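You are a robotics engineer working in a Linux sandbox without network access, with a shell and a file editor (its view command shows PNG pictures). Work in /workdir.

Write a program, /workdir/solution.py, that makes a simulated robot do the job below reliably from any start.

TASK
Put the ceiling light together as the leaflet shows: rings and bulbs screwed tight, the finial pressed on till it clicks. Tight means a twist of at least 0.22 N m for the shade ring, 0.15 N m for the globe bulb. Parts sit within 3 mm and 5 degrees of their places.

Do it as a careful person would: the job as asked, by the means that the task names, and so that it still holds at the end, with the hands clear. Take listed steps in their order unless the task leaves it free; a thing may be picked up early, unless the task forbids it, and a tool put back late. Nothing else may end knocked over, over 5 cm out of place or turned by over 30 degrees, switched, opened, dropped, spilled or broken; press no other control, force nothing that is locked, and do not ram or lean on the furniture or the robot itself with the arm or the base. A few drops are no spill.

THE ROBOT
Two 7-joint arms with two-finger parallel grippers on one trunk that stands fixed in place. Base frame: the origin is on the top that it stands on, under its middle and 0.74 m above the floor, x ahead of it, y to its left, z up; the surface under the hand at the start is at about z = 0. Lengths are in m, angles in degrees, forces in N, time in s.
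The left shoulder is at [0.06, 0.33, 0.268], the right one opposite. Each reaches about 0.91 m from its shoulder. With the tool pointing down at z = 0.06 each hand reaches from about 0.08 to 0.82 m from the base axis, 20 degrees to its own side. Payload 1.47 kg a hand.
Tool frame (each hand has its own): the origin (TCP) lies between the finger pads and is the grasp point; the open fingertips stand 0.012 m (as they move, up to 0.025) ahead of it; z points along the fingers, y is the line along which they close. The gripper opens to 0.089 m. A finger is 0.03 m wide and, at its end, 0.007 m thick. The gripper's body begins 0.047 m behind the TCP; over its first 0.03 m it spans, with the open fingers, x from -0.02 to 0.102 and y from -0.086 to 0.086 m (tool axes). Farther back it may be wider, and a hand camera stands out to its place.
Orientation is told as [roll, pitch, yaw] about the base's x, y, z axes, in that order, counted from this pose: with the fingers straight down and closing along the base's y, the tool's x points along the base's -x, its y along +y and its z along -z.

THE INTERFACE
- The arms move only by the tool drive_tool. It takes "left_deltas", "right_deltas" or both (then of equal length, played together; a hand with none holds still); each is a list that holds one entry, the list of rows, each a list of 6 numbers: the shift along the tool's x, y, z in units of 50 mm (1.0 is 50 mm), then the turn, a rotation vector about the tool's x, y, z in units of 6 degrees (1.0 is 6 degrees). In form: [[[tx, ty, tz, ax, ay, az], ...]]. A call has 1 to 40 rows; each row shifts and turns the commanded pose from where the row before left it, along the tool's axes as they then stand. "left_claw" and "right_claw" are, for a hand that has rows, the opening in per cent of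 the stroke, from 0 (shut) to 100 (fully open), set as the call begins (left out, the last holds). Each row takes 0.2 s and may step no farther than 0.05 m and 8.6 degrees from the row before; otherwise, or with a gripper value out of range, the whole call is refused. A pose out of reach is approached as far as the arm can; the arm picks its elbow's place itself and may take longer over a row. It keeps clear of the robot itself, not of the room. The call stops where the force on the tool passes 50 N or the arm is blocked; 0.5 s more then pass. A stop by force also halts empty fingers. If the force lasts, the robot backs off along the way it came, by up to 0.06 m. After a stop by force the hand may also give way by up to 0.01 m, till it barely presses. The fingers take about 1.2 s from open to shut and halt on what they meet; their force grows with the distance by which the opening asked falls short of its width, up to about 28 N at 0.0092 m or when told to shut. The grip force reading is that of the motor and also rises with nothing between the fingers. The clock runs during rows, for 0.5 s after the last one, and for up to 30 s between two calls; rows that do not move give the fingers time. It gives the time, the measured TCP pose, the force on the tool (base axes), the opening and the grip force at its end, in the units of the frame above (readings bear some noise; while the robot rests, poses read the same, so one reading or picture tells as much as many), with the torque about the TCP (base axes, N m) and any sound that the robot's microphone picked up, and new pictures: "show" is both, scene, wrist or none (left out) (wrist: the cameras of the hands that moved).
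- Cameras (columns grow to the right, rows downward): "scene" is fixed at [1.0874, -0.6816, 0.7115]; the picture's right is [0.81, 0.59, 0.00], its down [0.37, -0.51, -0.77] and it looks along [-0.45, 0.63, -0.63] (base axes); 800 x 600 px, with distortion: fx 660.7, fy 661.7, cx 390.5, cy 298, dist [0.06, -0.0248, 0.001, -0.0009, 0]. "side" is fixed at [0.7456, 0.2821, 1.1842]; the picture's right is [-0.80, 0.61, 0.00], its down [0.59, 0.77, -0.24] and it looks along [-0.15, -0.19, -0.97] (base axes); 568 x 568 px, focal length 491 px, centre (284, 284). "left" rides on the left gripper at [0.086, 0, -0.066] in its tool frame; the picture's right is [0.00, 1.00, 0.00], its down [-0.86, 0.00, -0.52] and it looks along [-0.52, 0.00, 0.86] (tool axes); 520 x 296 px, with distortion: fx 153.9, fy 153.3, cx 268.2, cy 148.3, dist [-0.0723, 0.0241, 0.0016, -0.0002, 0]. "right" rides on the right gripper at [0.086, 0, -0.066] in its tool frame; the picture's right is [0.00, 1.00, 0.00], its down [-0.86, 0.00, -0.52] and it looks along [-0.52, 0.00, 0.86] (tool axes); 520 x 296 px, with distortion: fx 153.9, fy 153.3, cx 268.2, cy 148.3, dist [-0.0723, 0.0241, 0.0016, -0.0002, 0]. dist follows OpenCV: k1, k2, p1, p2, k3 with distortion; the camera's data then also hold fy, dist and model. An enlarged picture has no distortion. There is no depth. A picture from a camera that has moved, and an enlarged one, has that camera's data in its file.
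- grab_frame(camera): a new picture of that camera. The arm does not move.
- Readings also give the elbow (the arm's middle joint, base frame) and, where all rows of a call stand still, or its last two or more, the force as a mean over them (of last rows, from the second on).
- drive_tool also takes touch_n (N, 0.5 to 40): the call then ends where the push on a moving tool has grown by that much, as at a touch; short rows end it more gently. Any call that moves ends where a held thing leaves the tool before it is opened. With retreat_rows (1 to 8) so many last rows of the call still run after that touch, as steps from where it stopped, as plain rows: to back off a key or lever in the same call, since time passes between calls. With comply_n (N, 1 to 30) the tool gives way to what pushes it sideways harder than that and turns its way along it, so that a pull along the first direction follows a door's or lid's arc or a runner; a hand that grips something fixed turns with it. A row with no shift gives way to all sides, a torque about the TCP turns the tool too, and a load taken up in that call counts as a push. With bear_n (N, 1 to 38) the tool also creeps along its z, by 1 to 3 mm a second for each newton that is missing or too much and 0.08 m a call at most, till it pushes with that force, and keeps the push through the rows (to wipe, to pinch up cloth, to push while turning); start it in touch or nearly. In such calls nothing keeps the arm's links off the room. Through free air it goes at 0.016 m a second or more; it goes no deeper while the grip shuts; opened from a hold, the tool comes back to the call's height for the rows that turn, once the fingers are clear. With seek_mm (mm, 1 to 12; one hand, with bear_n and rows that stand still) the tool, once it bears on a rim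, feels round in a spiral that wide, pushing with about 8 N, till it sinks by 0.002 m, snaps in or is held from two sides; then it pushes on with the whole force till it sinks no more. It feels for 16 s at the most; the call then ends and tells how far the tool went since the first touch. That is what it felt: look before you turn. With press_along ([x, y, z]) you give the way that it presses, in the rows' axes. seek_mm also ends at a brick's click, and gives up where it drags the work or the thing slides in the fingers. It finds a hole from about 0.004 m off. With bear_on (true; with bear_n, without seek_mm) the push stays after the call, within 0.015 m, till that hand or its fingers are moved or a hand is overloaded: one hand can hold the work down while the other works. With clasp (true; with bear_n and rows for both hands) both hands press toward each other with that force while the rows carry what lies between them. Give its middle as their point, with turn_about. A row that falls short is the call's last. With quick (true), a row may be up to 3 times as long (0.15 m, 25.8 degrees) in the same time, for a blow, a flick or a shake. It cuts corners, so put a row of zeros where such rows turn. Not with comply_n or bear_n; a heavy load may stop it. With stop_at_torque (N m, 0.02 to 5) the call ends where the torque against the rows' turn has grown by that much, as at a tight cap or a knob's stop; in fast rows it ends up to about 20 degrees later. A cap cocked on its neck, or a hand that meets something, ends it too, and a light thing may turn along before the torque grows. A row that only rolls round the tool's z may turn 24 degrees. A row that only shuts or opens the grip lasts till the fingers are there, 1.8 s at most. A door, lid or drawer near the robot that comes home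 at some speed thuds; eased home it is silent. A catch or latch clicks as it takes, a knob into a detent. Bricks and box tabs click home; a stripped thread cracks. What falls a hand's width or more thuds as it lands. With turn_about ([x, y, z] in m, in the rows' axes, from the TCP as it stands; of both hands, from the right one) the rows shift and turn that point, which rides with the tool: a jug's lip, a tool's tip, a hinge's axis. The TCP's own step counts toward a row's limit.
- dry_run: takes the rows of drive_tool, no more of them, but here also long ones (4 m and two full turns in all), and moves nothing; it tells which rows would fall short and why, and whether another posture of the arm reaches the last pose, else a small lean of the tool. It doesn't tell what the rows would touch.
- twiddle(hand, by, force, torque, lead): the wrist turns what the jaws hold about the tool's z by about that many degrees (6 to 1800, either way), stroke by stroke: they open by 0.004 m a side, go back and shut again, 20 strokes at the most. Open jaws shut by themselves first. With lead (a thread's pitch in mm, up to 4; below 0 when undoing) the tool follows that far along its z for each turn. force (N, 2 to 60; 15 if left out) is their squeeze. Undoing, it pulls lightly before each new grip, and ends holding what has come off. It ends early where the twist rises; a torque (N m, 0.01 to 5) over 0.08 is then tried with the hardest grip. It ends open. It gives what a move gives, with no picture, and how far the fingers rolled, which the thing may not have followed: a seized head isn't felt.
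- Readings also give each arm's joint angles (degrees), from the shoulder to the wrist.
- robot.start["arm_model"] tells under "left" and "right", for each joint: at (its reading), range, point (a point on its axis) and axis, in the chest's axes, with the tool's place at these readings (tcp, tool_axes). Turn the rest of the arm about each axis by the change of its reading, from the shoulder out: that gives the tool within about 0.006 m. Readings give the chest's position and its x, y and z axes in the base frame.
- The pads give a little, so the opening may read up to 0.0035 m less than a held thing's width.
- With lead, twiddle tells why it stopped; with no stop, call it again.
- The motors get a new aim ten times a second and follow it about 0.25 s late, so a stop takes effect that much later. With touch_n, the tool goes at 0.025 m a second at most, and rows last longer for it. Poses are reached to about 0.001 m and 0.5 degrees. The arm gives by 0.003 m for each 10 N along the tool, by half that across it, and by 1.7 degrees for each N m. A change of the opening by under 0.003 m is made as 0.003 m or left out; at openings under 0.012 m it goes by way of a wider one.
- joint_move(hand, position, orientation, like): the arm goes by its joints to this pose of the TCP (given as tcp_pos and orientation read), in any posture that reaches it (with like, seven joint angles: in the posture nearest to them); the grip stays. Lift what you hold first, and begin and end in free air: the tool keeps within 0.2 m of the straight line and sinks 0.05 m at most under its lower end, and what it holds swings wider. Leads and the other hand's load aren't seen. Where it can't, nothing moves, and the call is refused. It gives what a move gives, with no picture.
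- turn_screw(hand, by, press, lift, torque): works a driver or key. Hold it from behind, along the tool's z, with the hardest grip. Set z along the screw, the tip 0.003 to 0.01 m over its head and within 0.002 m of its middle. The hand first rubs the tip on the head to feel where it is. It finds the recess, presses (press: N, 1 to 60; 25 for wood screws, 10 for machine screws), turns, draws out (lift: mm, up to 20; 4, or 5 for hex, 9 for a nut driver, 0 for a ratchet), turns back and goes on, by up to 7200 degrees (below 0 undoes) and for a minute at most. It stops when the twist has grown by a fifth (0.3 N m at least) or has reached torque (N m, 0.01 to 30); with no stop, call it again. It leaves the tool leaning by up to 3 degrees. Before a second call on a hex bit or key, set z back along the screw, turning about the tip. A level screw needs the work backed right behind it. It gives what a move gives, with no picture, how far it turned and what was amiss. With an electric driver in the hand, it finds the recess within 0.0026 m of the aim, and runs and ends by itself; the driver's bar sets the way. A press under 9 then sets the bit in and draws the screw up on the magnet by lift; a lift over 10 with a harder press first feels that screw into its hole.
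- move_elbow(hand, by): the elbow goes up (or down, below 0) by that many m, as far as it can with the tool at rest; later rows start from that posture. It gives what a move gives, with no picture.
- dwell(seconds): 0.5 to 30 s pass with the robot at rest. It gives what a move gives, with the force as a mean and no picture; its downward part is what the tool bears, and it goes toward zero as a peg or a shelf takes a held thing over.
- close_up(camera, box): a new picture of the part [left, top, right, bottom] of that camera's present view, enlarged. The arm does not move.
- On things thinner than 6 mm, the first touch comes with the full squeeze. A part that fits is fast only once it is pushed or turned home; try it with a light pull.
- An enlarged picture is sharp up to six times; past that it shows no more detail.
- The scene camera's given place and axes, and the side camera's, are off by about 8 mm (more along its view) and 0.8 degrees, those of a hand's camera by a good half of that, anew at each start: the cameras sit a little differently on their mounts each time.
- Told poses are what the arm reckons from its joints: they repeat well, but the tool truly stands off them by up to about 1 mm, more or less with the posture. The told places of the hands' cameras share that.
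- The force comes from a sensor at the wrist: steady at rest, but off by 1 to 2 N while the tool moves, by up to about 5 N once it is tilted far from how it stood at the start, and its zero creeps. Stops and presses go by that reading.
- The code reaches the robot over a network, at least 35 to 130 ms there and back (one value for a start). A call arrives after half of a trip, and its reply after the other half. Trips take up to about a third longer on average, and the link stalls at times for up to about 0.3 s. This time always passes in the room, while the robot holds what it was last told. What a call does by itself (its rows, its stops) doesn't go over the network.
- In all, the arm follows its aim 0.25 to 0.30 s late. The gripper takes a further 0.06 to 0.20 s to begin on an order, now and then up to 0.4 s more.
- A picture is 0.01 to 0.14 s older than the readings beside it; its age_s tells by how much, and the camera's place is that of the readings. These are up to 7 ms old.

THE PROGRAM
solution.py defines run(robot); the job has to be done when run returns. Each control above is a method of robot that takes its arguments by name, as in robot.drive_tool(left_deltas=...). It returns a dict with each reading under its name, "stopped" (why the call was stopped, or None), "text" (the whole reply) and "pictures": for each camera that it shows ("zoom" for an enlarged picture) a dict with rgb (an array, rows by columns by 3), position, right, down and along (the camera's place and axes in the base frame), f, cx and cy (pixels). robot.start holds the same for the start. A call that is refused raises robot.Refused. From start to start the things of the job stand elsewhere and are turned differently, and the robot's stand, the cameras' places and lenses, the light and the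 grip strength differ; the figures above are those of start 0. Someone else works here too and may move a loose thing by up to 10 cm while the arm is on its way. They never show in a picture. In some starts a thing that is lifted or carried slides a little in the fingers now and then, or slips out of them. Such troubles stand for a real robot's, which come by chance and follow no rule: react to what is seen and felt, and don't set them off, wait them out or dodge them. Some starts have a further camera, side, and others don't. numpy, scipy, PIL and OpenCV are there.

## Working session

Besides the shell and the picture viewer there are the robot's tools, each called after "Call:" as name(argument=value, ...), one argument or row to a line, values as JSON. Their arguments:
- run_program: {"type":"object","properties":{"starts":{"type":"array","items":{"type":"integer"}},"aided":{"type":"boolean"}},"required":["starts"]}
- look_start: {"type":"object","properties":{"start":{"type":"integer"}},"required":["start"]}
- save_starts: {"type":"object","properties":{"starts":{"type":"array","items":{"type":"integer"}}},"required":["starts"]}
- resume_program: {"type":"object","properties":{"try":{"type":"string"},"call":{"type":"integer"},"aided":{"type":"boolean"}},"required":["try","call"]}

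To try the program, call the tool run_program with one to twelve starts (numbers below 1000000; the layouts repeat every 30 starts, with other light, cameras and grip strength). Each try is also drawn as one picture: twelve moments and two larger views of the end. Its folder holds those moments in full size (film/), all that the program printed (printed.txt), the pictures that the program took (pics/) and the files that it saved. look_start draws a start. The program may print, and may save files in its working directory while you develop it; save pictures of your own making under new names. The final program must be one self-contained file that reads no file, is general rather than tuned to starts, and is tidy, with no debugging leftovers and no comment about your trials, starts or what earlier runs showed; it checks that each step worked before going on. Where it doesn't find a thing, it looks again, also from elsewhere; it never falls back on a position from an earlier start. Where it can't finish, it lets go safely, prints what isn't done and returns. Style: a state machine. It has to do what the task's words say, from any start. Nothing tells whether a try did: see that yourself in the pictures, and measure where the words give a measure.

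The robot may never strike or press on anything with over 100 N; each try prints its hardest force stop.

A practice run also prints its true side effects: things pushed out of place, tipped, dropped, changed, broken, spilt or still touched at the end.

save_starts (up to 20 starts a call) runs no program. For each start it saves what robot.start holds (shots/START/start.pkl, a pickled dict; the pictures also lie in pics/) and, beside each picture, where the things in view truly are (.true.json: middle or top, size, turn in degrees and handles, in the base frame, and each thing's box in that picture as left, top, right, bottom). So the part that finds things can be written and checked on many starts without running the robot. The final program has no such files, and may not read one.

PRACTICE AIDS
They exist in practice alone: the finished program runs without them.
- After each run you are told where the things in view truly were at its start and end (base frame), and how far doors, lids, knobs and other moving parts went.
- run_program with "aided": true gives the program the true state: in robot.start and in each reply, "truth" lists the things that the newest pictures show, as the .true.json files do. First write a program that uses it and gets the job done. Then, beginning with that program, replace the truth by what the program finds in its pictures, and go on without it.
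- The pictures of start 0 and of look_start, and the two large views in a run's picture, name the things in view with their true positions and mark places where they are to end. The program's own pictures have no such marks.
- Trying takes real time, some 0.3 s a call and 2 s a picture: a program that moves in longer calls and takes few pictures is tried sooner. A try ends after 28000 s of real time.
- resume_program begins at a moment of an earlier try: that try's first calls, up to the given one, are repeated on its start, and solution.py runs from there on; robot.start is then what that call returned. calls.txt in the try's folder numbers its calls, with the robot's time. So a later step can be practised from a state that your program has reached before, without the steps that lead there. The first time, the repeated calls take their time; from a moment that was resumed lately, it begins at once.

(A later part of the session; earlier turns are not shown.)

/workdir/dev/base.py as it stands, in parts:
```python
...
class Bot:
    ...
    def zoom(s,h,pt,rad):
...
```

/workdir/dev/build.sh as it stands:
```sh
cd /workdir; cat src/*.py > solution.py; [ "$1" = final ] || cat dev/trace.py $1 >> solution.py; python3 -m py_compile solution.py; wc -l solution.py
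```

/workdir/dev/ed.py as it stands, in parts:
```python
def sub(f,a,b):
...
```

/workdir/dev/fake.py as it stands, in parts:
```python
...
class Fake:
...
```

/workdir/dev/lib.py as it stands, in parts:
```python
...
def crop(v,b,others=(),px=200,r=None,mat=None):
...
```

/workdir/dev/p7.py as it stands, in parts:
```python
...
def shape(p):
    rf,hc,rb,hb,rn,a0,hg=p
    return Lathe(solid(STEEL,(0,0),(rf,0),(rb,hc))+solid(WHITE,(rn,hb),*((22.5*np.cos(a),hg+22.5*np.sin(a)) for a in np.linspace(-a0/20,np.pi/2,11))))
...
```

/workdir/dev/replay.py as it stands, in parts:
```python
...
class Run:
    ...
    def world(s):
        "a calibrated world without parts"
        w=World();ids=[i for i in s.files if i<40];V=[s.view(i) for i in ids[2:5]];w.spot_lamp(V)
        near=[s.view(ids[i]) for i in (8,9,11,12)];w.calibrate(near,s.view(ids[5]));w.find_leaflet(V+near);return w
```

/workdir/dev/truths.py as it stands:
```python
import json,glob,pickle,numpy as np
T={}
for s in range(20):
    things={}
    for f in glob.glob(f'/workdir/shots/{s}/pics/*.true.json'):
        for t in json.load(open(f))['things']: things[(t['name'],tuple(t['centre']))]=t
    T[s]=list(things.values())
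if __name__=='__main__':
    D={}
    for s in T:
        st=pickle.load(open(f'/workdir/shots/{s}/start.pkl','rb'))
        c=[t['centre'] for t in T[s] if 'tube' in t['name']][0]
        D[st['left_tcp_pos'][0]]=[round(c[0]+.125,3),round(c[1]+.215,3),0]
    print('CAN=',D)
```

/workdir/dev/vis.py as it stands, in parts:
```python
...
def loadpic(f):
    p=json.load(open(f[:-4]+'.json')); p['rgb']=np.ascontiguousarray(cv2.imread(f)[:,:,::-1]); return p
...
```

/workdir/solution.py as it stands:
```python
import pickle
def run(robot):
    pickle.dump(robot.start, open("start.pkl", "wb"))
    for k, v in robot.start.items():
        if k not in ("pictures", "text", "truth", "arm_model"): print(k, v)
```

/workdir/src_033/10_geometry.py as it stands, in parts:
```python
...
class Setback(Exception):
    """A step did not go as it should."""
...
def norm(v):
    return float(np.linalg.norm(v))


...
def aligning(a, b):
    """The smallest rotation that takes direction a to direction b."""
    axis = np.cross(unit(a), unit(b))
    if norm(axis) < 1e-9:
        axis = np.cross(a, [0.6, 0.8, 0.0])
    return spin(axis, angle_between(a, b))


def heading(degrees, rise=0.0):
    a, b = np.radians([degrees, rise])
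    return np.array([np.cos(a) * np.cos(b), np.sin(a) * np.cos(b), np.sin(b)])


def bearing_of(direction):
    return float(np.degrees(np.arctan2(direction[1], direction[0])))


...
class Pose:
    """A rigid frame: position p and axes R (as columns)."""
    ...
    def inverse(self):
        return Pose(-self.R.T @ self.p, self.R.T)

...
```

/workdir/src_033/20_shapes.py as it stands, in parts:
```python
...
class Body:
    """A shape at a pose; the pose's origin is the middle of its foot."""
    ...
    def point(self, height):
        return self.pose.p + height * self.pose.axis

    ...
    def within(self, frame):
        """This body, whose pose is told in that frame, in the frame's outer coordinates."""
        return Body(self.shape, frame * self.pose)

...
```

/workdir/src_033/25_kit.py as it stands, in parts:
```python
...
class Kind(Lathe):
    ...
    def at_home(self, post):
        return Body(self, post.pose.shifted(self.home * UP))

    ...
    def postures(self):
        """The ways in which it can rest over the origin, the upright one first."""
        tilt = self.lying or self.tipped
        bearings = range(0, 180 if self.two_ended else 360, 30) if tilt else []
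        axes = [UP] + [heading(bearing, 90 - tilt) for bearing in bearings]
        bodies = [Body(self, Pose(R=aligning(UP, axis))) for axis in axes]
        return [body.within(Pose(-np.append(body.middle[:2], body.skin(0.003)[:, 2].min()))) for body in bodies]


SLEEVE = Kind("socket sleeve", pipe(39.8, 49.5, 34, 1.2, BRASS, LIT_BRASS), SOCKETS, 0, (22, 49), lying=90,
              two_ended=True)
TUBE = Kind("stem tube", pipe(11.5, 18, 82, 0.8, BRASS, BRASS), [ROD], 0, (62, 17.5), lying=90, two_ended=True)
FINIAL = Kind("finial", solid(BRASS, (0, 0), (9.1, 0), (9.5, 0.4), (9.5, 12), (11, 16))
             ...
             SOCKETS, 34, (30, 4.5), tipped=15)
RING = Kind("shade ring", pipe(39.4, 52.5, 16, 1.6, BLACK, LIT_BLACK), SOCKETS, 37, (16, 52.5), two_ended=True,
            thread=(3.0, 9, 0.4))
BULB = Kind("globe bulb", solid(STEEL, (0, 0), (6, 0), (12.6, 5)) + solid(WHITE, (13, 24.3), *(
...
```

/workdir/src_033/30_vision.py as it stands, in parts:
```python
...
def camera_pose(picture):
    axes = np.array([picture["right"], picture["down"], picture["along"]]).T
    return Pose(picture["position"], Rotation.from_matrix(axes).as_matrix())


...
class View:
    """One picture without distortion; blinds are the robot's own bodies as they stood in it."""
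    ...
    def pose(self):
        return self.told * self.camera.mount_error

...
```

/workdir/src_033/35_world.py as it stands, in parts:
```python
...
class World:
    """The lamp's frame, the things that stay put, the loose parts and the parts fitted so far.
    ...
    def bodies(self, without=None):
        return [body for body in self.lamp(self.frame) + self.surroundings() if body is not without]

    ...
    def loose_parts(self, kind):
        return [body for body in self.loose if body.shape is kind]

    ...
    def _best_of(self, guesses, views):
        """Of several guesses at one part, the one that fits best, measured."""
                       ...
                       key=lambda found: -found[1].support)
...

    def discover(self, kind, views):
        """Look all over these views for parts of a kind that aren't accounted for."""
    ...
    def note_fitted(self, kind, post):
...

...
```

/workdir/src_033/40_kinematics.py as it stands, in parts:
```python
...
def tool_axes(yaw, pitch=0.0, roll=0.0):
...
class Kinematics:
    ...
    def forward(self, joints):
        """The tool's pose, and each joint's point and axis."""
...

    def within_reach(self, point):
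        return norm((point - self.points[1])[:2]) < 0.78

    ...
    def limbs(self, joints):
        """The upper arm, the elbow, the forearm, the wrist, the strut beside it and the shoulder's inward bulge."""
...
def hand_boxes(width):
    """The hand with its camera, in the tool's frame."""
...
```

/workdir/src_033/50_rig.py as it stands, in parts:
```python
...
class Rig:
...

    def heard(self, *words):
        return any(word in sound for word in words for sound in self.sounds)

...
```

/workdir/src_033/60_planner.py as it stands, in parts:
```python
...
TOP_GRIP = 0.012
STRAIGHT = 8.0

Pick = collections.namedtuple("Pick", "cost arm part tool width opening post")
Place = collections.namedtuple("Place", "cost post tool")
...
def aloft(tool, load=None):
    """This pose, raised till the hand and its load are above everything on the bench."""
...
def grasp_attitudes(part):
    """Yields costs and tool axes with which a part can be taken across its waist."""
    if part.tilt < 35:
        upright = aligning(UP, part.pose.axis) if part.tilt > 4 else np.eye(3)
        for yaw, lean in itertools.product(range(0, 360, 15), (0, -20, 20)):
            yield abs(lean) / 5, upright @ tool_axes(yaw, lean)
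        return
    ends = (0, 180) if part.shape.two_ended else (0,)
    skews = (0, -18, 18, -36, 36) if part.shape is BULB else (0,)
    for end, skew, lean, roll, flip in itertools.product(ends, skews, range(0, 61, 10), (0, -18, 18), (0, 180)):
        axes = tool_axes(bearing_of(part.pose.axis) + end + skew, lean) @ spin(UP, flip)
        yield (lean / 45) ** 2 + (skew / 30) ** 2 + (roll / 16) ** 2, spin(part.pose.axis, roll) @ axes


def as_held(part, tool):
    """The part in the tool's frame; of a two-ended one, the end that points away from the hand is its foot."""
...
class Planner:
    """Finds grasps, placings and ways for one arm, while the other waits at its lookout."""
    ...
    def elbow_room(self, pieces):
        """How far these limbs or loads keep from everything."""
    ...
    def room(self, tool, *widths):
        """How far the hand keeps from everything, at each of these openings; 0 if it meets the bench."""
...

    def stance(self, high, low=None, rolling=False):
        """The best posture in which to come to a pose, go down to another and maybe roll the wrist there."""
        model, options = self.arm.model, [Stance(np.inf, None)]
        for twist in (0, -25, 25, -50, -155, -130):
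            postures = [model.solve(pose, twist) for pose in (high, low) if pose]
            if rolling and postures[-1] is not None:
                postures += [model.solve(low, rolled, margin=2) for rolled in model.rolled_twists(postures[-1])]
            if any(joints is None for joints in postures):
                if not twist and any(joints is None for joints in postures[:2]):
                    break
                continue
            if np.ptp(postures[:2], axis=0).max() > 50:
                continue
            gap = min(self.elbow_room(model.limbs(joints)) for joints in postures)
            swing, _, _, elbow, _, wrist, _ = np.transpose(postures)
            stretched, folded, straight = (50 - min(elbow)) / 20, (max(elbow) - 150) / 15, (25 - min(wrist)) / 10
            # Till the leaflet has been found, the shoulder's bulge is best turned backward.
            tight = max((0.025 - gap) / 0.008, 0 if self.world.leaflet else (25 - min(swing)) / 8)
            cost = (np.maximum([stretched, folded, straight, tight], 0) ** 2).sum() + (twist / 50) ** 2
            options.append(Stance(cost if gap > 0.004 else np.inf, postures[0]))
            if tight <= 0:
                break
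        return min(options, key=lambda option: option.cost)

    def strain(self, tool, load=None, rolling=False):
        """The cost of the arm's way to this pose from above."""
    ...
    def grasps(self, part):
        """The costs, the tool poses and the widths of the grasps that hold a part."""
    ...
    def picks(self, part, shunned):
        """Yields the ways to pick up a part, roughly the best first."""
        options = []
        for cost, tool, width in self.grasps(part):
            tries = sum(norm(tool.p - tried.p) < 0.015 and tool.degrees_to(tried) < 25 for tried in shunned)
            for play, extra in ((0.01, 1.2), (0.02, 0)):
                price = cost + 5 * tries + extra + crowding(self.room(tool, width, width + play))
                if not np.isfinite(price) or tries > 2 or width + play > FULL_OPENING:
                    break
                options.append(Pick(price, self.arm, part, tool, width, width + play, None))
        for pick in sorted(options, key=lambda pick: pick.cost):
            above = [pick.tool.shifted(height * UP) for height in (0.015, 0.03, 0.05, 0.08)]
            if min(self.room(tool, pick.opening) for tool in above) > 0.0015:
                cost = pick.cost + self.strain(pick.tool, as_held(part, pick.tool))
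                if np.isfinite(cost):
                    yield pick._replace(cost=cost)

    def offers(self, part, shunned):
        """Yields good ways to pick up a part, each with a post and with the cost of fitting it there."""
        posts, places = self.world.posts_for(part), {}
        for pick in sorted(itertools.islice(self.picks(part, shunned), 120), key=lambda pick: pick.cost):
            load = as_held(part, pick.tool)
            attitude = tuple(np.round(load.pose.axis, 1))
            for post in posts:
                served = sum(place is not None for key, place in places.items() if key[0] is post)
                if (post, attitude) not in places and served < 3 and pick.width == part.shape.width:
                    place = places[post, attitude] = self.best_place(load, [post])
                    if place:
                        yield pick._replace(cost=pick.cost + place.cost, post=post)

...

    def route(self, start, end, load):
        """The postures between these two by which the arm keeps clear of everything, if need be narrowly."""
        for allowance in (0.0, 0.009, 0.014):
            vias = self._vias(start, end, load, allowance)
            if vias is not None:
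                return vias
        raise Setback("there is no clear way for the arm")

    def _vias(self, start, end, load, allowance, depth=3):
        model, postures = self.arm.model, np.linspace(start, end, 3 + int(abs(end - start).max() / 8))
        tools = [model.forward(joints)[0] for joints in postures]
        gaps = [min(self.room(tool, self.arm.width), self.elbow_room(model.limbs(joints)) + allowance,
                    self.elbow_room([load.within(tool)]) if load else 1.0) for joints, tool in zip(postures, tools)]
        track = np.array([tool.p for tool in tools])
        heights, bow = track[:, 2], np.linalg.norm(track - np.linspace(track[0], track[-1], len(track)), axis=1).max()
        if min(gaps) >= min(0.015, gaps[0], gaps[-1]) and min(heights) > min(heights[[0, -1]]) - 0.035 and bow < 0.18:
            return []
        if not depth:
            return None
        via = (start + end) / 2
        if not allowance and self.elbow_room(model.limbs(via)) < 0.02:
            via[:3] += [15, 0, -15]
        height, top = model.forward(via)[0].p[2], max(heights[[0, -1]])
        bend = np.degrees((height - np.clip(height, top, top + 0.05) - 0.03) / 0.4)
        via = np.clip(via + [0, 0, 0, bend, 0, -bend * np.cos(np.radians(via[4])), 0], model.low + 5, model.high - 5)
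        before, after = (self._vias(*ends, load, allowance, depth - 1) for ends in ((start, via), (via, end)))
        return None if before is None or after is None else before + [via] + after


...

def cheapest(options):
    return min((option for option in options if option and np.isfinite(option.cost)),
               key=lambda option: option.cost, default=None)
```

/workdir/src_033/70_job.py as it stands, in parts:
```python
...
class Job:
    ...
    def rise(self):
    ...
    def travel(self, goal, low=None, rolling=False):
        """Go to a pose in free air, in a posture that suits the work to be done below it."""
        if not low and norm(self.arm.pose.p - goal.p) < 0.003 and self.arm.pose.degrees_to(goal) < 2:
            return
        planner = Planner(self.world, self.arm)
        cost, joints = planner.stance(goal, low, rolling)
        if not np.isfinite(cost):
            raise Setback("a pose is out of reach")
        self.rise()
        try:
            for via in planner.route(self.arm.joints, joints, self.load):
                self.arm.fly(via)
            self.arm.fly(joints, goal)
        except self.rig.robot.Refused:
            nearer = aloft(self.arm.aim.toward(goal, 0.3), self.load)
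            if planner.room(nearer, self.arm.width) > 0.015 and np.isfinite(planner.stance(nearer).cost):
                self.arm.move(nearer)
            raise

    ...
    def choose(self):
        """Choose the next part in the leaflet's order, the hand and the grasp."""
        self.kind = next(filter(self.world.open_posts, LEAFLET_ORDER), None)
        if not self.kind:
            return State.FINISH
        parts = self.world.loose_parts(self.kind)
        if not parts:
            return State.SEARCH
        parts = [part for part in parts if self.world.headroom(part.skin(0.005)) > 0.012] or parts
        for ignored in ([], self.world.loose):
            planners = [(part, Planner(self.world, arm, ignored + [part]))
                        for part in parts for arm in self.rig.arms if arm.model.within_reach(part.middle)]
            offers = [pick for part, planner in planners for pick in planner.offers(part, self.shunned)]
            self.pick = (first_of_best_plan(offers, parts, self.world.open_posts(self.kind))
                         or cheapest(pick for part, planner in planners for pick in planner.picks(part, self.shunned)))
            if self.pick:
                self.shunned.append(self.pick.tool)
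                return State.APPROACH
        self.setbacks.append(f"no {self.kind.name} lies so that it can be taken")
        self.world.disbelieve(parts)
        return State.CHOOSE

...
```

```bash
cd /workdir; sh dev/build.sh final; cat > dev/near120.py <<'E'
exec(open('/workdir/dev/replay.py').read());cv2.setNumThreads(1)
r=Run('036_start120');w=r.world()
S=pickle.load(open('/workdir/runs/039_start120/start.pkl','rb'))
j=Job(r);j.rig=r.rig;j.world=w;r.rig.readings=S;j.arm=r.rig.arms[0]
print(w.frame.p,bearing_of(w.frame.R[:,0]),w.leaflet[0].middle)
for k in (SLEEVE,TUBE,FINIAL,SHADE):
    for p in k.posts: w.fitted[k,p]=k.at_home(p)
for p in SOCKETS:
    if p.within(w.frame).pose.p[1]>0: w.fitted[RING,p]=RING.at_home(p)
w.loose=[Body(RING,Pose([.68,.325,.012]))]
for n in range(14):
    j.choose();p=j.pick;P=Planner(w,p.arm)
    c,q=P.stance(aloft(p.tool),p.tool)
    try: res=len(P.route(p.arm.joints,q,None))
    except Setback as e: res=e
    print(p.arm.side,round(p.cost,1),q.round(),res)
    if n==0:
        m=p.arm.model
        for qq in np.linspace(p.arm.joints,q,10): print('   ',qq.round(),m.forward(qq)[0].p,round(P.room(m.forward(qq)[0],p.arm.width)*1000,1),[round(P.elbow_room([l])*1000) for l in m.limbs(qq)])
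E
OMP_NUM_THREADS=1 python dev/near120.py
```

```text
1866 solution.py
[0.55 0.03 0.01] -0.11201440216037122 [0.23 0.01 0.13]
left 10.9 [-18.  33.  25.  80. -14.  70. -96.] 3
    [   2.   25.   25.   92.  -11.   66. -100.] [0.6  0.11 0.2 ] 25.0 [82, 506, 488, 503, 527, 31, 32, 436, 6, 19]
    [ -1.  26.  25.  91. -12.  66. -99.] [0.61 0.13 0.2 ] 25.0 [82, 513, 504, 522, 542, 32, 34, 436, 2, 16]
    [ -3.  27.  25.  89. -12.  67. -99.] [0.62 0.15 0.2 ] 25.0 [82, 521, 519, 542, 557, 34, 36, 435, 2, 13]
    [ -5.  28.  25.  88. -12.  67. -99.] [0.64 0.18 0.2 ] 25.0 [82, 528, 534, 562, 572, 36, 38, 435, 4, 11]
    [ -7.  29.  25.  86. -13.  68. -98.] [0.65 0.2  0.2 ] 25.0 [83, 536, 548, 582, 587, 38, 39, 435, 5, 10]
    [ -9.  30.  25.  85. -13.  68. -98.] [0.65 0.22 0.2 ] 25.0 [83, 543, 560, 602, 602, 40, 41, 436, 7, 10]
    [-11.  30.  25.  84. -13.  69. -98.] [0.66 0.25 0.2 ] 25.0 [83, 551, 571, 622, 617, 42, 42, 436, 8, 10]
    [-13.  31.  25.  82. -14.  69. -97.] [0.67 0.27 0.2 ] 25.0 [83, 558, 581, 642, 632, 43, 43, 437, 9, 11]
    [-15.  32.  25.  81. -14.  70. -97.] [0.68 0.3  0.2 ] 25.0 [83, 566, 590, 661, 647, 44, 44, 438, 10, 12]
    [-18.  33.  25.  80. -14.  70. -96.] [0.68 0.32 0.2 ] 25.0 [83, 574, 598, 680, 662, 44, 44, 440, 10, 13]
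left 10.9 [ -18.   33.   25.   80.  -14.   70. -126.] 3
left 10.9 [-18.  33.  25.  80. -14.  70. -66.] 3
left 11.0 [ -18.   33.   25.   80.  -14.   70. -156.] 3
left 11.0 [-18.  33.  25.  80. -14.  70. -36.] 3
left 11.1 [-18.  33.  25.  80. -14.  70.  -6.] 3
left 11.1 [-18.  33.  25.  80. -14.  70.  24.] 3
left 11.2 [-18.  33.  25.  80. -14.  70.  54.] 0
left 11.3 [-18.  33.  25.  80. -14.  70.  84.] 0
left 11.4 [-18.  33.  25.  80. -14.  70. 114.] 0
left 11.4 [-18.  33.  25.  80. -14.  70. 144.] 0
left 12.2 [ 19.  33. -25.  80.  14.  70. 157.] 0
left 15.9 [-18.  33.  25.  80. -14.  70. -96.] 3
left 15.9 [ -18.   33.   25.   80.  -14.   70. -126.] 3
```

```bash
cd /workdir; cat dev/ed.py; cat > /tmp/e.py <<'E'
exec(open('dev/ed.py').read())
sub('25', '''        tilt = self.lying or self.tipped
        bearings = range(0, 180 if self.two_ended else 360, 30) if tilt else []
        axes = [UP] + [heading(bearing, 90 - tilt) for bearing in bearings]
''', '''        rests = ((self.lying, range(0, 180 if self.two_ended else 360, 30)), (self.tipped, range(0, 360, 45)))
        axes = [UP] + [heading(bearing, 90 - tilt) for tilt, bearings in rests if tilt for bearing in bearings]
''')
sub('25', '''lying=90,
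              two_ended=True)
TUBE''', '''lying=90,
              tipped=22, two_ended=True)
TUBE''')
sub('25', '''(16, 52.5), two_ended=True,
            thread=(3.0, 9, 0.4))''', '''(16, 52.5), tipped=20,
            two_ended=True, thread=(3.0, 9, 0.4))''')
sub('60', '''            yield abs(lean) / 5, upright @ tool_axes(yaw, lean)
''', '''            axes = upright @ tool_axes(yaw, lean)
            # The hand comes straight down, so the fingers had best close along a level line.
            yield abs(lean) / 5 + (axes[2, 1] / 0.12) ** 2, axes
''')
E
python /tmp/e.py; cat dev/surv.py; cat dev/shade.py; cat dev/strip.py; sed -n 85,135p runs/035_start131/calls.txt | tr '\n' ';'; ls runs/035_start131/pics | sed -n 1,200p | grep png | tr '\n' ' '
```

```text
def sub(f,a,b):
    import glob
    f=glob.glob(f'/workdir/src/{f}*')[0] if f.isdigit() else '/workdir/'+f
    s=open(f).read()
    if isinstance(a,tuple):
        assert s.count(a[0])==1,(f,a[0],s.count(a[0]))
        i=s.index(a[0]);j=s.index(a[1],i+len(a[0])) if a[1] else len(s);s=s[:i]+b+s[j:]
    else:
        assert s.count(a)==1,(f,a,s.count(a));s=s.replace(a,b)
    open(f,'w').write(s)
exec(open('/workdir/dev/replay.py').read())
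cv2.setNumThreads(1)
def work(name):
    r=Run(name);ids=[i for i in r.files if i<40]
    w=r.world();V=[r.view(ids[i]) for i in (0,1,10,13,8,9,11,12,5,6,7)];C=[]
    T={(t['name'],tuple(t['centre'])) for i in range(ids[13]+1) if isinstance(r.log[i][2],dict) for t in r.truth(i)}
    err=lambda b:min(norm(b.middle-c) for n,c in T if n==b.shape.name)
    def b(g,v):
        o=World._best_of(w,g,v);C.append((o[0],o[1].support*o[1].edges/(o[1].edges+25)));return o
    w._best_of=b;t=time.process_time()
    for k in EASIEST_FIRST: w.discover(k,V)
    good=min((c,x.shape.name) for x,c in C if x in w.loose);bad=max([(c,x.shape.name) for x,c in C if err(x)>0.012],default=(0,''))
    return f"{name} n{len(w.loose)} {time.process_time()-t:.0f}s err {max(map(err,w.loose))*1000:.0f} min {good[0]:.2f} {good[1][-6:]} ghost {bad[0]:.2f} {bad[1][-6:]}"
if __name__=='__main__':
    for s in multiprocessing.Pool(2).imap(work,[d[14:] for p in sys.argv[1:] for d in sorted(glob.glob(f'/workdir/runs/{p}*')) if '032_start22' not in d]): print(s,flush=True)
exec(open('/workdir/dev/replay.py').read())
cv2.setNumThreads(1)
def work(name):
    r=Run(name);ids=[i for i in r.files if i<40]
    w=r.world();V=[r.view(ids[i]) for i in (0,1,10,13,8,9,11,12,5,6,7)];C=[]
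    T={(t['name'],tuple(t['centre']),t.get('tilt')) for i in range(ids[13]+1) if isinstance(r.log[i][2],dict) for t in r.truth(i)}
    err=lambda b:min((norm(b.middle-c),tl) for n,c,tl in T if n==b.shape.name)
    def b(g,v):
        o=World._best_of(w,g,v);C.append(f"g{err(g[0])[0]*1000:.0f}/{g[0].tilt:.0f}>e{err(o[0])[0]*1000:.0f} t{o[0].tilt:.0f}/{err(o[0])[1]} c{o[1].support*o[1].edges/(o[1].edges+25):.2f}");return o
    w._best_of=b;t=time.process_time()
    w.discover(SHADE,V)
    return f"{name} n{len(w.loose)} {time.process_time()-t:.0f}s "+' | '.join(C[:5])
if __name__=='__main__':
    for s in multiprocessing.Pool(2).imap(work,[d[14:] for p in sys.argv[1:] for d in sorted(glob.glob(f'/workdir/runs/{p}'))]): print(s,flush=True)
"""dev/strip.py RUN n n n ... -> tmp/a.png"""
import sys,cv2,numpy as np
def tile(run,n,W=300,H=210):
    im=cv2.imread(f'/workdir/runs/{run}/pics/{int(n):03d}_zoom.png');k=min(W/im.shape[1],H/im.shape[0]);im=cv2.resize(im,None,fx=k,fy=k,interpolation=cv2.INTER_AREA)
    o=np.zeros((H,W,3),np.uint8);o[:im.shape[0],:im.shape[1]]=im[:H,:W];cv2.putText(o,f'{run[9:]}#{n}',(3,14),0,.45,(0,255,255),1);return o
T=[]
for a in sys.argv[1:]:
    if 'start' in a: run=a
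    else: T.append(tile(run,a))
while len(T)%4: T.append(0*T[0])
cv2.imwrite('/workdir/tmp/a.png',np.vstack([np.hstack(T[k:k+4]) for k in range(0,len(T),4)]))
85 153.3 s close_up;86 155.2 s drive_tool;87 155.3 s close_up;88 155.3 s close_up;89 158.7 s drive_tool;90 160.8 s drive_tool;91 163.0 s drive_tool;92 165.0 s dwell;93 166.3 s drive_tool;94 167.6 s drive_tool;95 167.7 s close_up;96 167.7 s close_up;97 170.2 s close_up;98 170.2 s close_up;99 172.8 s joint_move;100 173.6 s drive_tool;101 173.7 s close_up;102 175.4 s joint_move;103 176.3 s drive_tool;104 176.3 s close_up;105 178.7 s joint_move;106 179.5 s drive_tool;107 179.6 s close_up;108 181.3 s joint_move;109 182.1 s drive_tool;110 182.2 s close_up;111 183.9 s joint_move;112 184.7 s drive_tool;113 184.8 s close_up;114 184.9 s close_up;115 185.0 s close_up;116 185.1 s close_up;117 203.3 s joint_move;118 204.9 s drive_tool;119 204.9 s close_up;120 206.7 s joint_move;121 207.5 s drive_tool;122 207.6 s close_up;123 210.0 s joint_move;124 210.8 s drive_tool;125 210.9 s close_up;126 212.7 s joint_move;127 213.5 s drive_tool;128 213.6 s close_up;129 214.8 s joint_move;130 215.7 s drive_tool;131 215.7 s close_up;132 215.8 s close_up;133 215.9 s close_up;134 216.0 s close_up;135 223.0 s joint_move;000_left.png 000_right.png 000_scene.png 000_side.png 004_zoom.png 008_zoom.png 009_zoom.png 010_zoom.png 011_zoom.png 012_zoom.png 013_zoom.png 014_zoom.png 018_zoom.png 022_zoom.png 025_zoom.png 030_zoom.png 034_zoom.png 037_zoom.png 042_zoom.png 043_zoom.png 044_zoom.png 046_zoom.png 047_zoom.png 052_zoom.png 056_zoom.png 057_zoom.png 058_zoom.png 064_zoom.png 065_zoom.png 066_zoom.png 070_zoom.png 071_zoom.png 072_zoom.png 074_zoom.png 075_zoom.png 080_zoom.png 084_zoom.png 085_zoom.png 086_zoom.png 092_zoom.png 093_zoom.png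 094_zoom.png 099_zoom.png 100_zoom.png 101_zoom.png 103_zoom.png 104_zoom.png 113_zoom.png 114_zoom.png 115_zoom.png 116_zoom.png 119_zoom.png 122_zoom.png 126_zoom.png 129_zoom.png 132_zoom.png 133_zoom.png 134_zoom.png 135_zoom.png 139_zoom.png 142_zoom.png 145_zoom.png 148_zoom.png 152_zoom.png 153_zoom.png 154_zoom.png 155_zoom.png 158_zoom.png 162_zoom.png 165_zoom.png 168_zoom.png 171_zoom.png 172_zoom.png 173_zoom.png 174_zoom.png 178_zoom.png 179_zoom.png 180_zoom.png 181_zoom.png 184_zoom.png 187_zoom.png 190_zoom.png 194_zoom.png 197_zoom.png 198_zoom.png 199_zoom.png 200_zoom.png 204_zoom.png 205_zoom.png 206_zoom.png 209_zoom.png 210_zoom.png 211_zoom.png 212_zoom.png 215_zoom.png 218_zoom.png 222_zoom.png 225_zoom.png 228_zoom.png 229_zoom.png 
```

```bash
cd /workdir; diff -r src src_033 | head -40; awk '{printf "%s:%s ", $1, substr($4,1,5)}' runs/035_start131/calls.txt | cut -c1-1500; echo; grep -c close_up runs/035_start131/calls.txt; ls runs/035_start131/pics/*zoom.png | wc -l;  ls runs/035_start131/pics/ | grep zoom.png | cut -c1-3 | tr '\n' ' ' | cut -c1-400; echo; grep close_up runs/035_start131/calls.txt | awk '{printf "%s ", $1}' | cut -c1-400
```

```text
diff -r src/25_kit.py src_033/25_kit.py
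35,36c35,37
<         rests = ((self.lying, range(0, 180 if self.two_ended else 360, 30)), (self.tipped, range(0, 360, 45)))
<         axes = [UP] + [heading(bearing, 90 - tilt) for tilt, bearings in rests if tilt for bearing in bearings]
---
>         tilt = self.lying or self.tipped
>         bearings = range(0, 180 if self.two_ended else 360, 30) if tilt else []
>         axes = [UP] + [heading(bearing, 90 - tilt) for bearing in bearings]
42c43
<               tipped=22, two_ended=True)
---
>               two_ended=True)
49,50c50,51
< RING = Kind("shade ring", pipe(39.4, 52.5, 16, 1.6, BLACK, LIT_BLACK), SOCKETS, 37, (16, 52.5), tipped=20,
<             two_ended=True, thread=(3.0, 9, 0.4))
---
> RING = Kind("shade ring", pipe(39.4, 52.5, 16, 1.6, BLACK, LIT_BLACK), SOCKETS, 37, (16, 52.5), two_ended=True,
>             thread=(3.0, 9, 0.4))
diff -r src/60_planner.py src_033/60_planner.py
49,51c49
<             axes = upright @ tool_axes(yaw, lean)
<             # The hand comes straight down, so the fingers had best close along a level line.
<             yield abs(lean) / 5 + (axes[2, 1] / 0.12) ** 2, axes
---
>             yield abs(lean) / 5, upright @ tool_axes(yaw, lean)
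1:joint 2:drive 3:close 4:joint 5:drive 6:close 7:close 8:close 9:close 10:close 11:close 12:close 13:joint 14:drive 15:close 16:joint 17:drive 18:close 19:joint 20:drive 21:close 22:joint 23:joint 24:drive 25:close 26:joint 27:drive 28:close 29:joint 30:drive 31:close 32:joint 33:drive 34:close 35:close 36:close 37:drive 38:close 39:close 40:drive 41:drive 42:drive 43:close 44:joint 45:drive 46:close 47:close 48:close 49:drive 50:drive 51:drive 52:drive 53:close 54:close 55:close 56:joint 57:drive 58:close 59:close 60:close 61:drive 62:close 63:close 64:drive 65:drive 66:drive 67:close 68:joint 69:drive 70:close 71:close 72:close 73:drive 74:drive 75:drive 76:drive 77:close 78:close 79:close 80:joint 81:joint 82:drive 83:close 84:close 85:close 86:drive 87:close 88:close 89:drive 90:drive 91:drive 92:dwell 93:drive 94:drive 95:close 96:close 97:close 98:close 99:joint 100:drive 101:close 102:joint 103:drive 104:close 105:joint 106:drive 107:close 108:joint 109:drive 110:close 111:joint 112:drive 113:close 114:close 115:close 116:close 117:joint 118:drive 119:close 120:joint 121:drive 122:close 123:joint 124:drive 125:close 126:joint 127:drive 128:close 129:joint 130:drive 131:close 132:close 133:close 134:close 135:joint 136:drive 137:close 138:joint 139:drive 140:close 141:joint 142:drive 143:close 144:joint 145:drive 146:close 147:joint 148:drive 149:close 150:close 151:close 152:close 153:dwell 154:drive 155:close 156:close 157:close 158:close 159:joint 160:drive 161:clos

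306
306
004 008 009 010 011 012 013 014 018 022 025 030 034 037 042 043 044 046 047 052 056 057 058 064 065 066 070 071 072 074 075 080 084 085 086 092 093 094 099 100 101 103 104 113 114 115 116 119 122 126 129 132 133 134 135 139 142 145 148 152 153 154 155 158 162 165 168 171 172 173 174 178 179 180 181 184 187 190 194 197 198 199 200 204 205 206 209 210 211 212 215 218 222 225 228 229 230 231 234 238 

3 6 7 8 9 10 11 12 15 18 21 25 28 31 34 35 36 38 39 43 46 47 48 53 54 55 58 59 60 62 63 67 70 71 72 77 78 79 83 84 85 87 88 95 96 97 98 101 104 107 110 113 114 115 116 119 122 125 128 131 132 133 134 137 140 143 146 149 150 151 152 155 156 157 158 161 164 167 170 173 174 175 176 179 180 181 184 185 186 187 190 193 196 199 202 203 204 205 208 211 214 217 220 221 222 223 226 227 228 229 232 235 238 
```

```bash
cd /workdir; cat > dev/tip131.py <<'E'
exec(open('/workdir/dev/replay.py').read());cv2.setNumThreads(1)
r=Run('036_start131');w=r.world();ids=[i for i in r.files if i<40]
V=[r.view(ids[i]) for i in (0,1,10,13,8,9,11,12,5,6,7)]
t=time.process_time()
for k in EASIEST_FIRST: w.discover(k,V)
print('survey',time.process_time()-t,len(w.loose),[(b.middle*1000,round(b.tilt)) for b in w.loose if b.shape in (SLEEVE,RING)])
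w.loose=[b for b in w.loose if b.shape is not SLEEVE]
for p in sorted(SOCKETS,key=lambda p:p.pose.p[1])[:2]: w.note_fitted(SLEEVE,p)
d='/workdir/runs/035_start131/'
calls=[int(l.split()[0]) for l in open(d+'calls.txt') if 'close_up' in l]
F=dict(zip(calls,sorted(glob.glob(d+'pics/*zoom.png'),key=lambda f:int(os.path.basename(f).split('_')[0]))))
def view(n,side='left'):
    p=loadpic(F[n]);P=camera_pose(p)
    if P.p[2]>.6: return View(r.rig.cameras['scene'],p,[])
    a=r.rig.arms[side=='right'];T=P*a.camera_mount.inverse()
    return View(r.rig.cameras[side],p,[b.within(T) for b in hand_boxes(FULL_OPENING)])
for n in (87,95,101,113,119,131): print(n,camera_pose(loadpic(F[n])).p)
side=sys.argv[1]
for group in ((95,96),(101,104,107,110,113,114,115,116)):
    vs=[view(n,side) for n in group];keep=list(w.loose);t=time.process_time()
    def b(g,v):
        o=World._best_of(w,g,v);print('   ',o[0].middle*1000,round(o[0].tilt),round(bearing_of(o[0].pose.axis)),round(o[1].support,2),o[1].edges);return o
    w._best_of=b
    w.discover(SLEEVE,vs);print(group,[(b.middle*1000,round(b.tilt)) for b in w.loose_parts(SLEEVE)],time.process_time()-t)
    if group[0]==95 and w.loose_parts(SLEEVE):
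        part=w.loose_parts(SLEEVE)[0]
        cv2.imwrite('tmp/a.png',np.hstack([crop(v,part,w.bodies(part),400) for v in vs]))
        j=Job(r);j.rig=r.rig;j.world=w
        for _ in range(4):
            j.choose();p=j.pick;print('pick',p.arm.side,round(p.cost,1),p.tool.p*1000,p.tool.axis,p.tool.R[:,1],p.opening,bool(p.post))
    w.loose=keep
E
OMP_NUM_THREADS=1 python dev/tip131.py left
```

```text
survey 40.244120609 14 [(array([723.35,  75.57,  28.96]), 0), (array([ 701.96, -153.12,   29.  ]), 0), (array([ 506.47, -218.64,   29.02]), 0), (array([595.11, 324.2 ,  19.99]), 0), (array([646.11, 464.27,  20.04]), 0), (array([680.14, 324.15,  20.04]), 0)]
87 [1.22 1.05 0.87]
95 [0.76 0.11 0.33]
101 [0.54 0.16 0.34]
113 [0.5  0.57 0.37]
119 [0.53 0.19 0.34]
131 [0.5  0.57 0.36]
    [735.44  84.12  25.15] 24 0 0.77 426
(95, 96) [(array([735.44,  84.12,  25.15]), 24)] 1.5042096789999988Traceback (most recent call last):
  File "/workdir/dev/tip131.py", line 30, in <module>
    j.choose();p=j.pick;print('pick',p.arm.side,round(p.cost,1),p.tool.p*1000,p.tool.axis,p.tool.R[:,1],p.opening,bool(p.post))
                                     ^^^^^
AttributeError: 'NoneType' object has no attribute 'arm'
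```

```bash
cd /workdir; cat > dev/tip131b.py <<'E'
exec(open('/workdir/dev/fake.py').read().split("if __name__")[0]);cv2.setNumThreads(1)
f=Fake(11);w=f.w;j=Job(f);j.world=w
w.loose=[b for b in w.loose if b.shape is not SLEEVE]
for p in sorted(SOCKETS,key=lambda p:p.pose.p[1])[:2]: w.note_fitted(SLEEVE,p)
R=aligning(UP,heading(0,66));part=Body(SLEEVE,Pose(np.array([735.44,84.12,25.15])*MM-.017*R[:,2],R));w.loose.append(part)
print([(b.shape.name,b.middle*1000) for b in w.loose if norm(b.middle-part.middle)<.12],w.frame.p)
for arm in j.rig.arms:
    P=Planner(w,arm,[part]);print(arm.side,arm.model.within_reach(part.middle))
    for c,tool,wd in P.grasps(part):
        room=P.room(tool,wd,wd+.01);st=P.strain(tool,as_held(part,tool))
        if arm.side=='left' and np.isfinite(st): print(round(c,1),round(bearing_of(tool.R[:,1])),tool.axis,round(room*1000,1),round(st,1))
E
OMP_NUM_THREADS=1 python dev/tip131b.py
```

```text
[('finial', array([722. , 127. ,  23.1])), ('socket sleeve', array([735.4,  84.1,  25.1]))] [0.6 0.  0. ]
left True
right False
```

View /workdir/tmp/a.png

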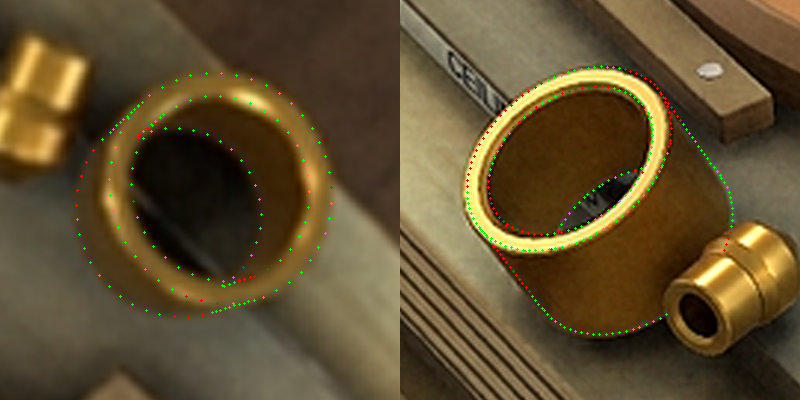

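```bash
cd /workdir; cat > /tmp/e.py <<'E'
exec(open('dev/ed.py').read())
sub('60', 'itertools.product(range(0, 360, 15), (0, -20, 20)):', 'itertools.product(range(0, 360, 15), (0, -20, 20, -40, 40)):')
E
python /tmp/e.py; export OMP_NUM_THREADS=1; python dev/tip131b.py; python dev/tip131.py left
```

```text
[('finial', array([722. , 127. ,  23.1])), ('socket sleeve', array([735.4,  84.1,  25.1]))] [0.6 0.  0. ]
left True
8.8 90 [ 0.3  0.  -1. ] 0.0 0.6
9.6 104 [ 0.3  0.2 -1. ] 0.0 0.7
17.4 -148 [-0.  -0.6 -0.8] 5.9 0.8
14.5 -132 [ 0.1 -0.5 -0.9] 6.2 0.7
11.7 -118 [ 0.2 -0.3 -0.9] 0.6 0.8
9.6 -104 [ 0.3 -0.2 -1. ] 0.0 0.8
8.8 -90 [ 0.3 -0.  -1. ] 0.0 0.9
9.6 -76 [ 0.3  0.2 -1. ] 0.0 1.0
17.4 32 [-0.  -0.6 -0.8] 0.1 1.2
14.5 48 [ 0.1 -0.5 -0.9] 6.2 1.1
11.7 62 [ 0.2 -0.3 -0.9] 0.6 1.2
right False
survey 37.706462059 14 [(array([723.35,  75.57,  28.96]), 0), (array([ 701.96, -153.12,   29.  ]), 0), (array([ 506.47, -218.64,   29.02]), 0), (array([595.11, 324.2 ,  19.99]), 0), (array([646.11, 464.27,  20.04]), 0), (array([680.14, 324.15,  20.04]), 0)]
87 [1.22 1.05 0.87]
95 [0.76 0.11 0.33]
101 [0.54 0.16 0.34]
113 [0.5  0.57 0.37]
119 [0.53 0.19 0.34]
131 [0.5  0.57 0.36]
    [735.44  84.12  25.15] 24 0 0.77 426
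(95, 96) [(array([735.44,  84.12,  25.15]), 24)] 1.4271790000000024
pick left 19.5 [736.14  89.52  40.36] [ 0.11 -0.45 -0.89] [-0.65 -0.71  0.28] 0.069 True
pick left 20.4 [736.14  89.52  40.36] [ 0.11 -0.45 -0.89] [ 0.65  0.71 -0.28] 0.069 True
pick left 24.5 [736.14  89.52  40.36] [ 0.11 -0.45 -0.89] [-0.65 -0.71  0.28] 0.069 True
pick left 25.4 [736.14  89.52  40.36] [ 0.11 -0.45 -0.89] [ 0.65  0.71 -0.28] 0.069 True
    [736.29  84.08  25.28] 24 -1 0.79 450
(101, 104, 107, 110, 113, 114, 115, 116) [(array([736.29,  84.08,  25.28]), 24)] 3.2905392389999975
```

```bash
cd /workdir; cat > /tmp/e.py <<'E'
exec(open('dev/ed.py').read())
sub('50', '''    def heard(self, *words):''', '''    def arms_for(self, point):
        """The arms that are worth trying at this point."""
        return [arm for arm in self.arms if arm.model.within_easy_reach(point)] or self.arms

    def heard(self, *words):''')
sub('40', 'def within_reach(', 'def within_easy_reach(')
sub('70', 'for part in parts for arm in self.rig.arms if arm.model.within_reach(part.middle)]', 'for part in parts for arm in self.rig.arms_for(part.middle)]')
sub('60', 'STRAIGHT = 8.0\n', 'STRAIGHT = 8.0\nUPPER_ARM_TWISTS = (0, -25, 25, -50, -155, -130)\n')
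sub('60', 'def stance(self, high, low=None, rolling=False):', 'def stance(self, high, low=None, rolling=False, twists=UPPER_ARM_TWISTS):')
sub('60', '        for twist in (0, -25, 25, -50, -155, -130):', '        for twist in twists:')
sub('60', ('    def route(self, start, end, load):', '    def _vias('), '''    def route(self, high, low, rolling, load):
        """The postures by which the arm comes to the best stance that it can, if need be by a narrow way."""
        others = sorted((self.stance(high, low, rolling, [twist]) for twist in UPPER_ARM_TWISTS), key=cost_of)
        ends = [joints for cost, joints in [self.stance(high, low, rolling)] + others if np.isfinite(cost)]
        for end, allowance in itertools.product(ends, (0.0, 0.009, 0.014)):
            vias = self._vias(self.arm.joints, end, load, allowance)
            if vias is not None:
                return vias + [end]
        raise Setback("there is no clear way for the arm" if ends else "a pose is out of reach")

''')
sub('60', '''def cheapest(options):
    return min((option for option in options if option and np.isfinite(option.cost)),
               key=lambda option: option.cost, default=None)
''', '''def cost_of(option):
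    return option.cost


def cheapest(options):
    return min((option for option in options if option and np.isfinite(option.cost)), key=cost_of, default=None)
''')
sub('60', 'return min(options, key=lambda option: option.cost)', 'return min(options, key=cost_of)')
sub('60', 'for pick in sorted(options, key=lambda pick: pick.cost):', 'for pick in sorted(options, key=cost_of):')
sub('60', '120), key=lambda pick: pick.cost):', '120), key=cost_of):')
sub('70', '''        cost, joints = planner.stance(goal, low, rolling)
        if not np.isfinite(cost):
            raise Setback("a pose is out of reach")
        self.rise()
        try:
            for via in planner.route(self.arm.joints, joints, self.load):
                self.arm.fly(via)
''', '''        *vias, joints = planner.route(goal, low, rolling, self.load)
        try:
            for via in vias:
                self.arm.fly(via)
''')
sub('70', '''            return
        planner = Planner(self.world, self.arm)
        *vias''', '''            return
        self.rise()
        planner = Planner(self.world, self.arm)
        *vias''')
E
python /tmp/e.py
cat > dev/near120.py <<'E'
exec(open('/workdir/dev/replay.py').read());cv2.setNumThreads(1)
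r=Run('036_start120');w=r.world()
S=pickle.load(open('/workdir/runs/039_start120/start.pkl','rb'))
j=Job(r);j.rig=r.rig;j.world=w;r.rig.readings=S;j.arm=r.rig.arms[0]
for k in (SLEEVE,TUBE,FINIAL,SHADE):
    for p in k.posts: w.fitted[k,p]=k.at_home(p)
for p in SOCKETS:
    if p.within(w.frame).pose.p[1]>0: w.fitted[RING,p]=RING.at_home(p)
w.loose=[Body(RING,Pose([.68,.325,.012]))];L=w.leaflet[0]
for d in (-.004,0,.001,.002,.004,.006,.01):
    w.leaflet=[L.within(Pose([0,d,0]))];j.shunned=[]
    j.choose();p=j.pick;P=Planner(w,p.arm);t=time.process_time()
    try: res=P.route(aloft(p.tool),p.tool,False,None)
    except Setback as e: print(d,e);continue
    Q=[p.arm.joints]+res;m=p.arm.model
    print(d,round(p.cost,1),[q.round()[:3] for q in res],f'{time.process_time()-t:.1f}s gaps',[round(P.elbow_room(m.limbs(q))*1000) for a,b in zip(Q,Q[1:]) for q in np.linspace(a,b,6)])
E
OMP_NUM_THREADS=1 python dev/near120.py
```

```text
-0.004 8.9 [array([-18.,  33.,  25.])] 0.3s gaps [7, 6, 8, 11, 13, 14]
0 10.9 [array([-1., 26., 25.]), array([-3., 27., 25.]), array([-8., 29., 25.]), array([-18.,  33.,  25.])] 0.4s gaps [6, 5, 4, 3, 2, 2, 2, 1, 2, 2, 3, 2, 2, 3, 4, 5, 5, 6, 6, 7, 8, 9, 10, 10]
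0.001 11.4 [array([-18.,  33.,  25.])] 0.4s gaps [6, 1, 4, 6, 8, 9]
0.002 12.0 [array([ 19.,  33., -25.])] 1.1s gaps [6, 13, 20, 19, 17, 16]
0.004 13.3 [array([-3., 27., 25.]), array([-8., 29., 25.]), array([-18.,  33.,  25.])] 0.4s gaps [6, 4, 2, 0, 0, 0, 0, 0, 0, 1, 1, 2, 2, 3, 4, 5, 6, 6]
0.006 14.2 [array([ 22.,  25., -12.]), array([ 43.,  25., -50.])] 0.3s gaps [6, 14, 19, 18, 21, 25, 25, 30, 34, 39, 42, 46]
0.01 14.3 [array([ 22.,  25., -12.]), array([ 43.,  25., -50.])] 0.3s gaps [6, 14, 15, 15, 19, 24, 24, 28, 33, 37, 40, 43]
```

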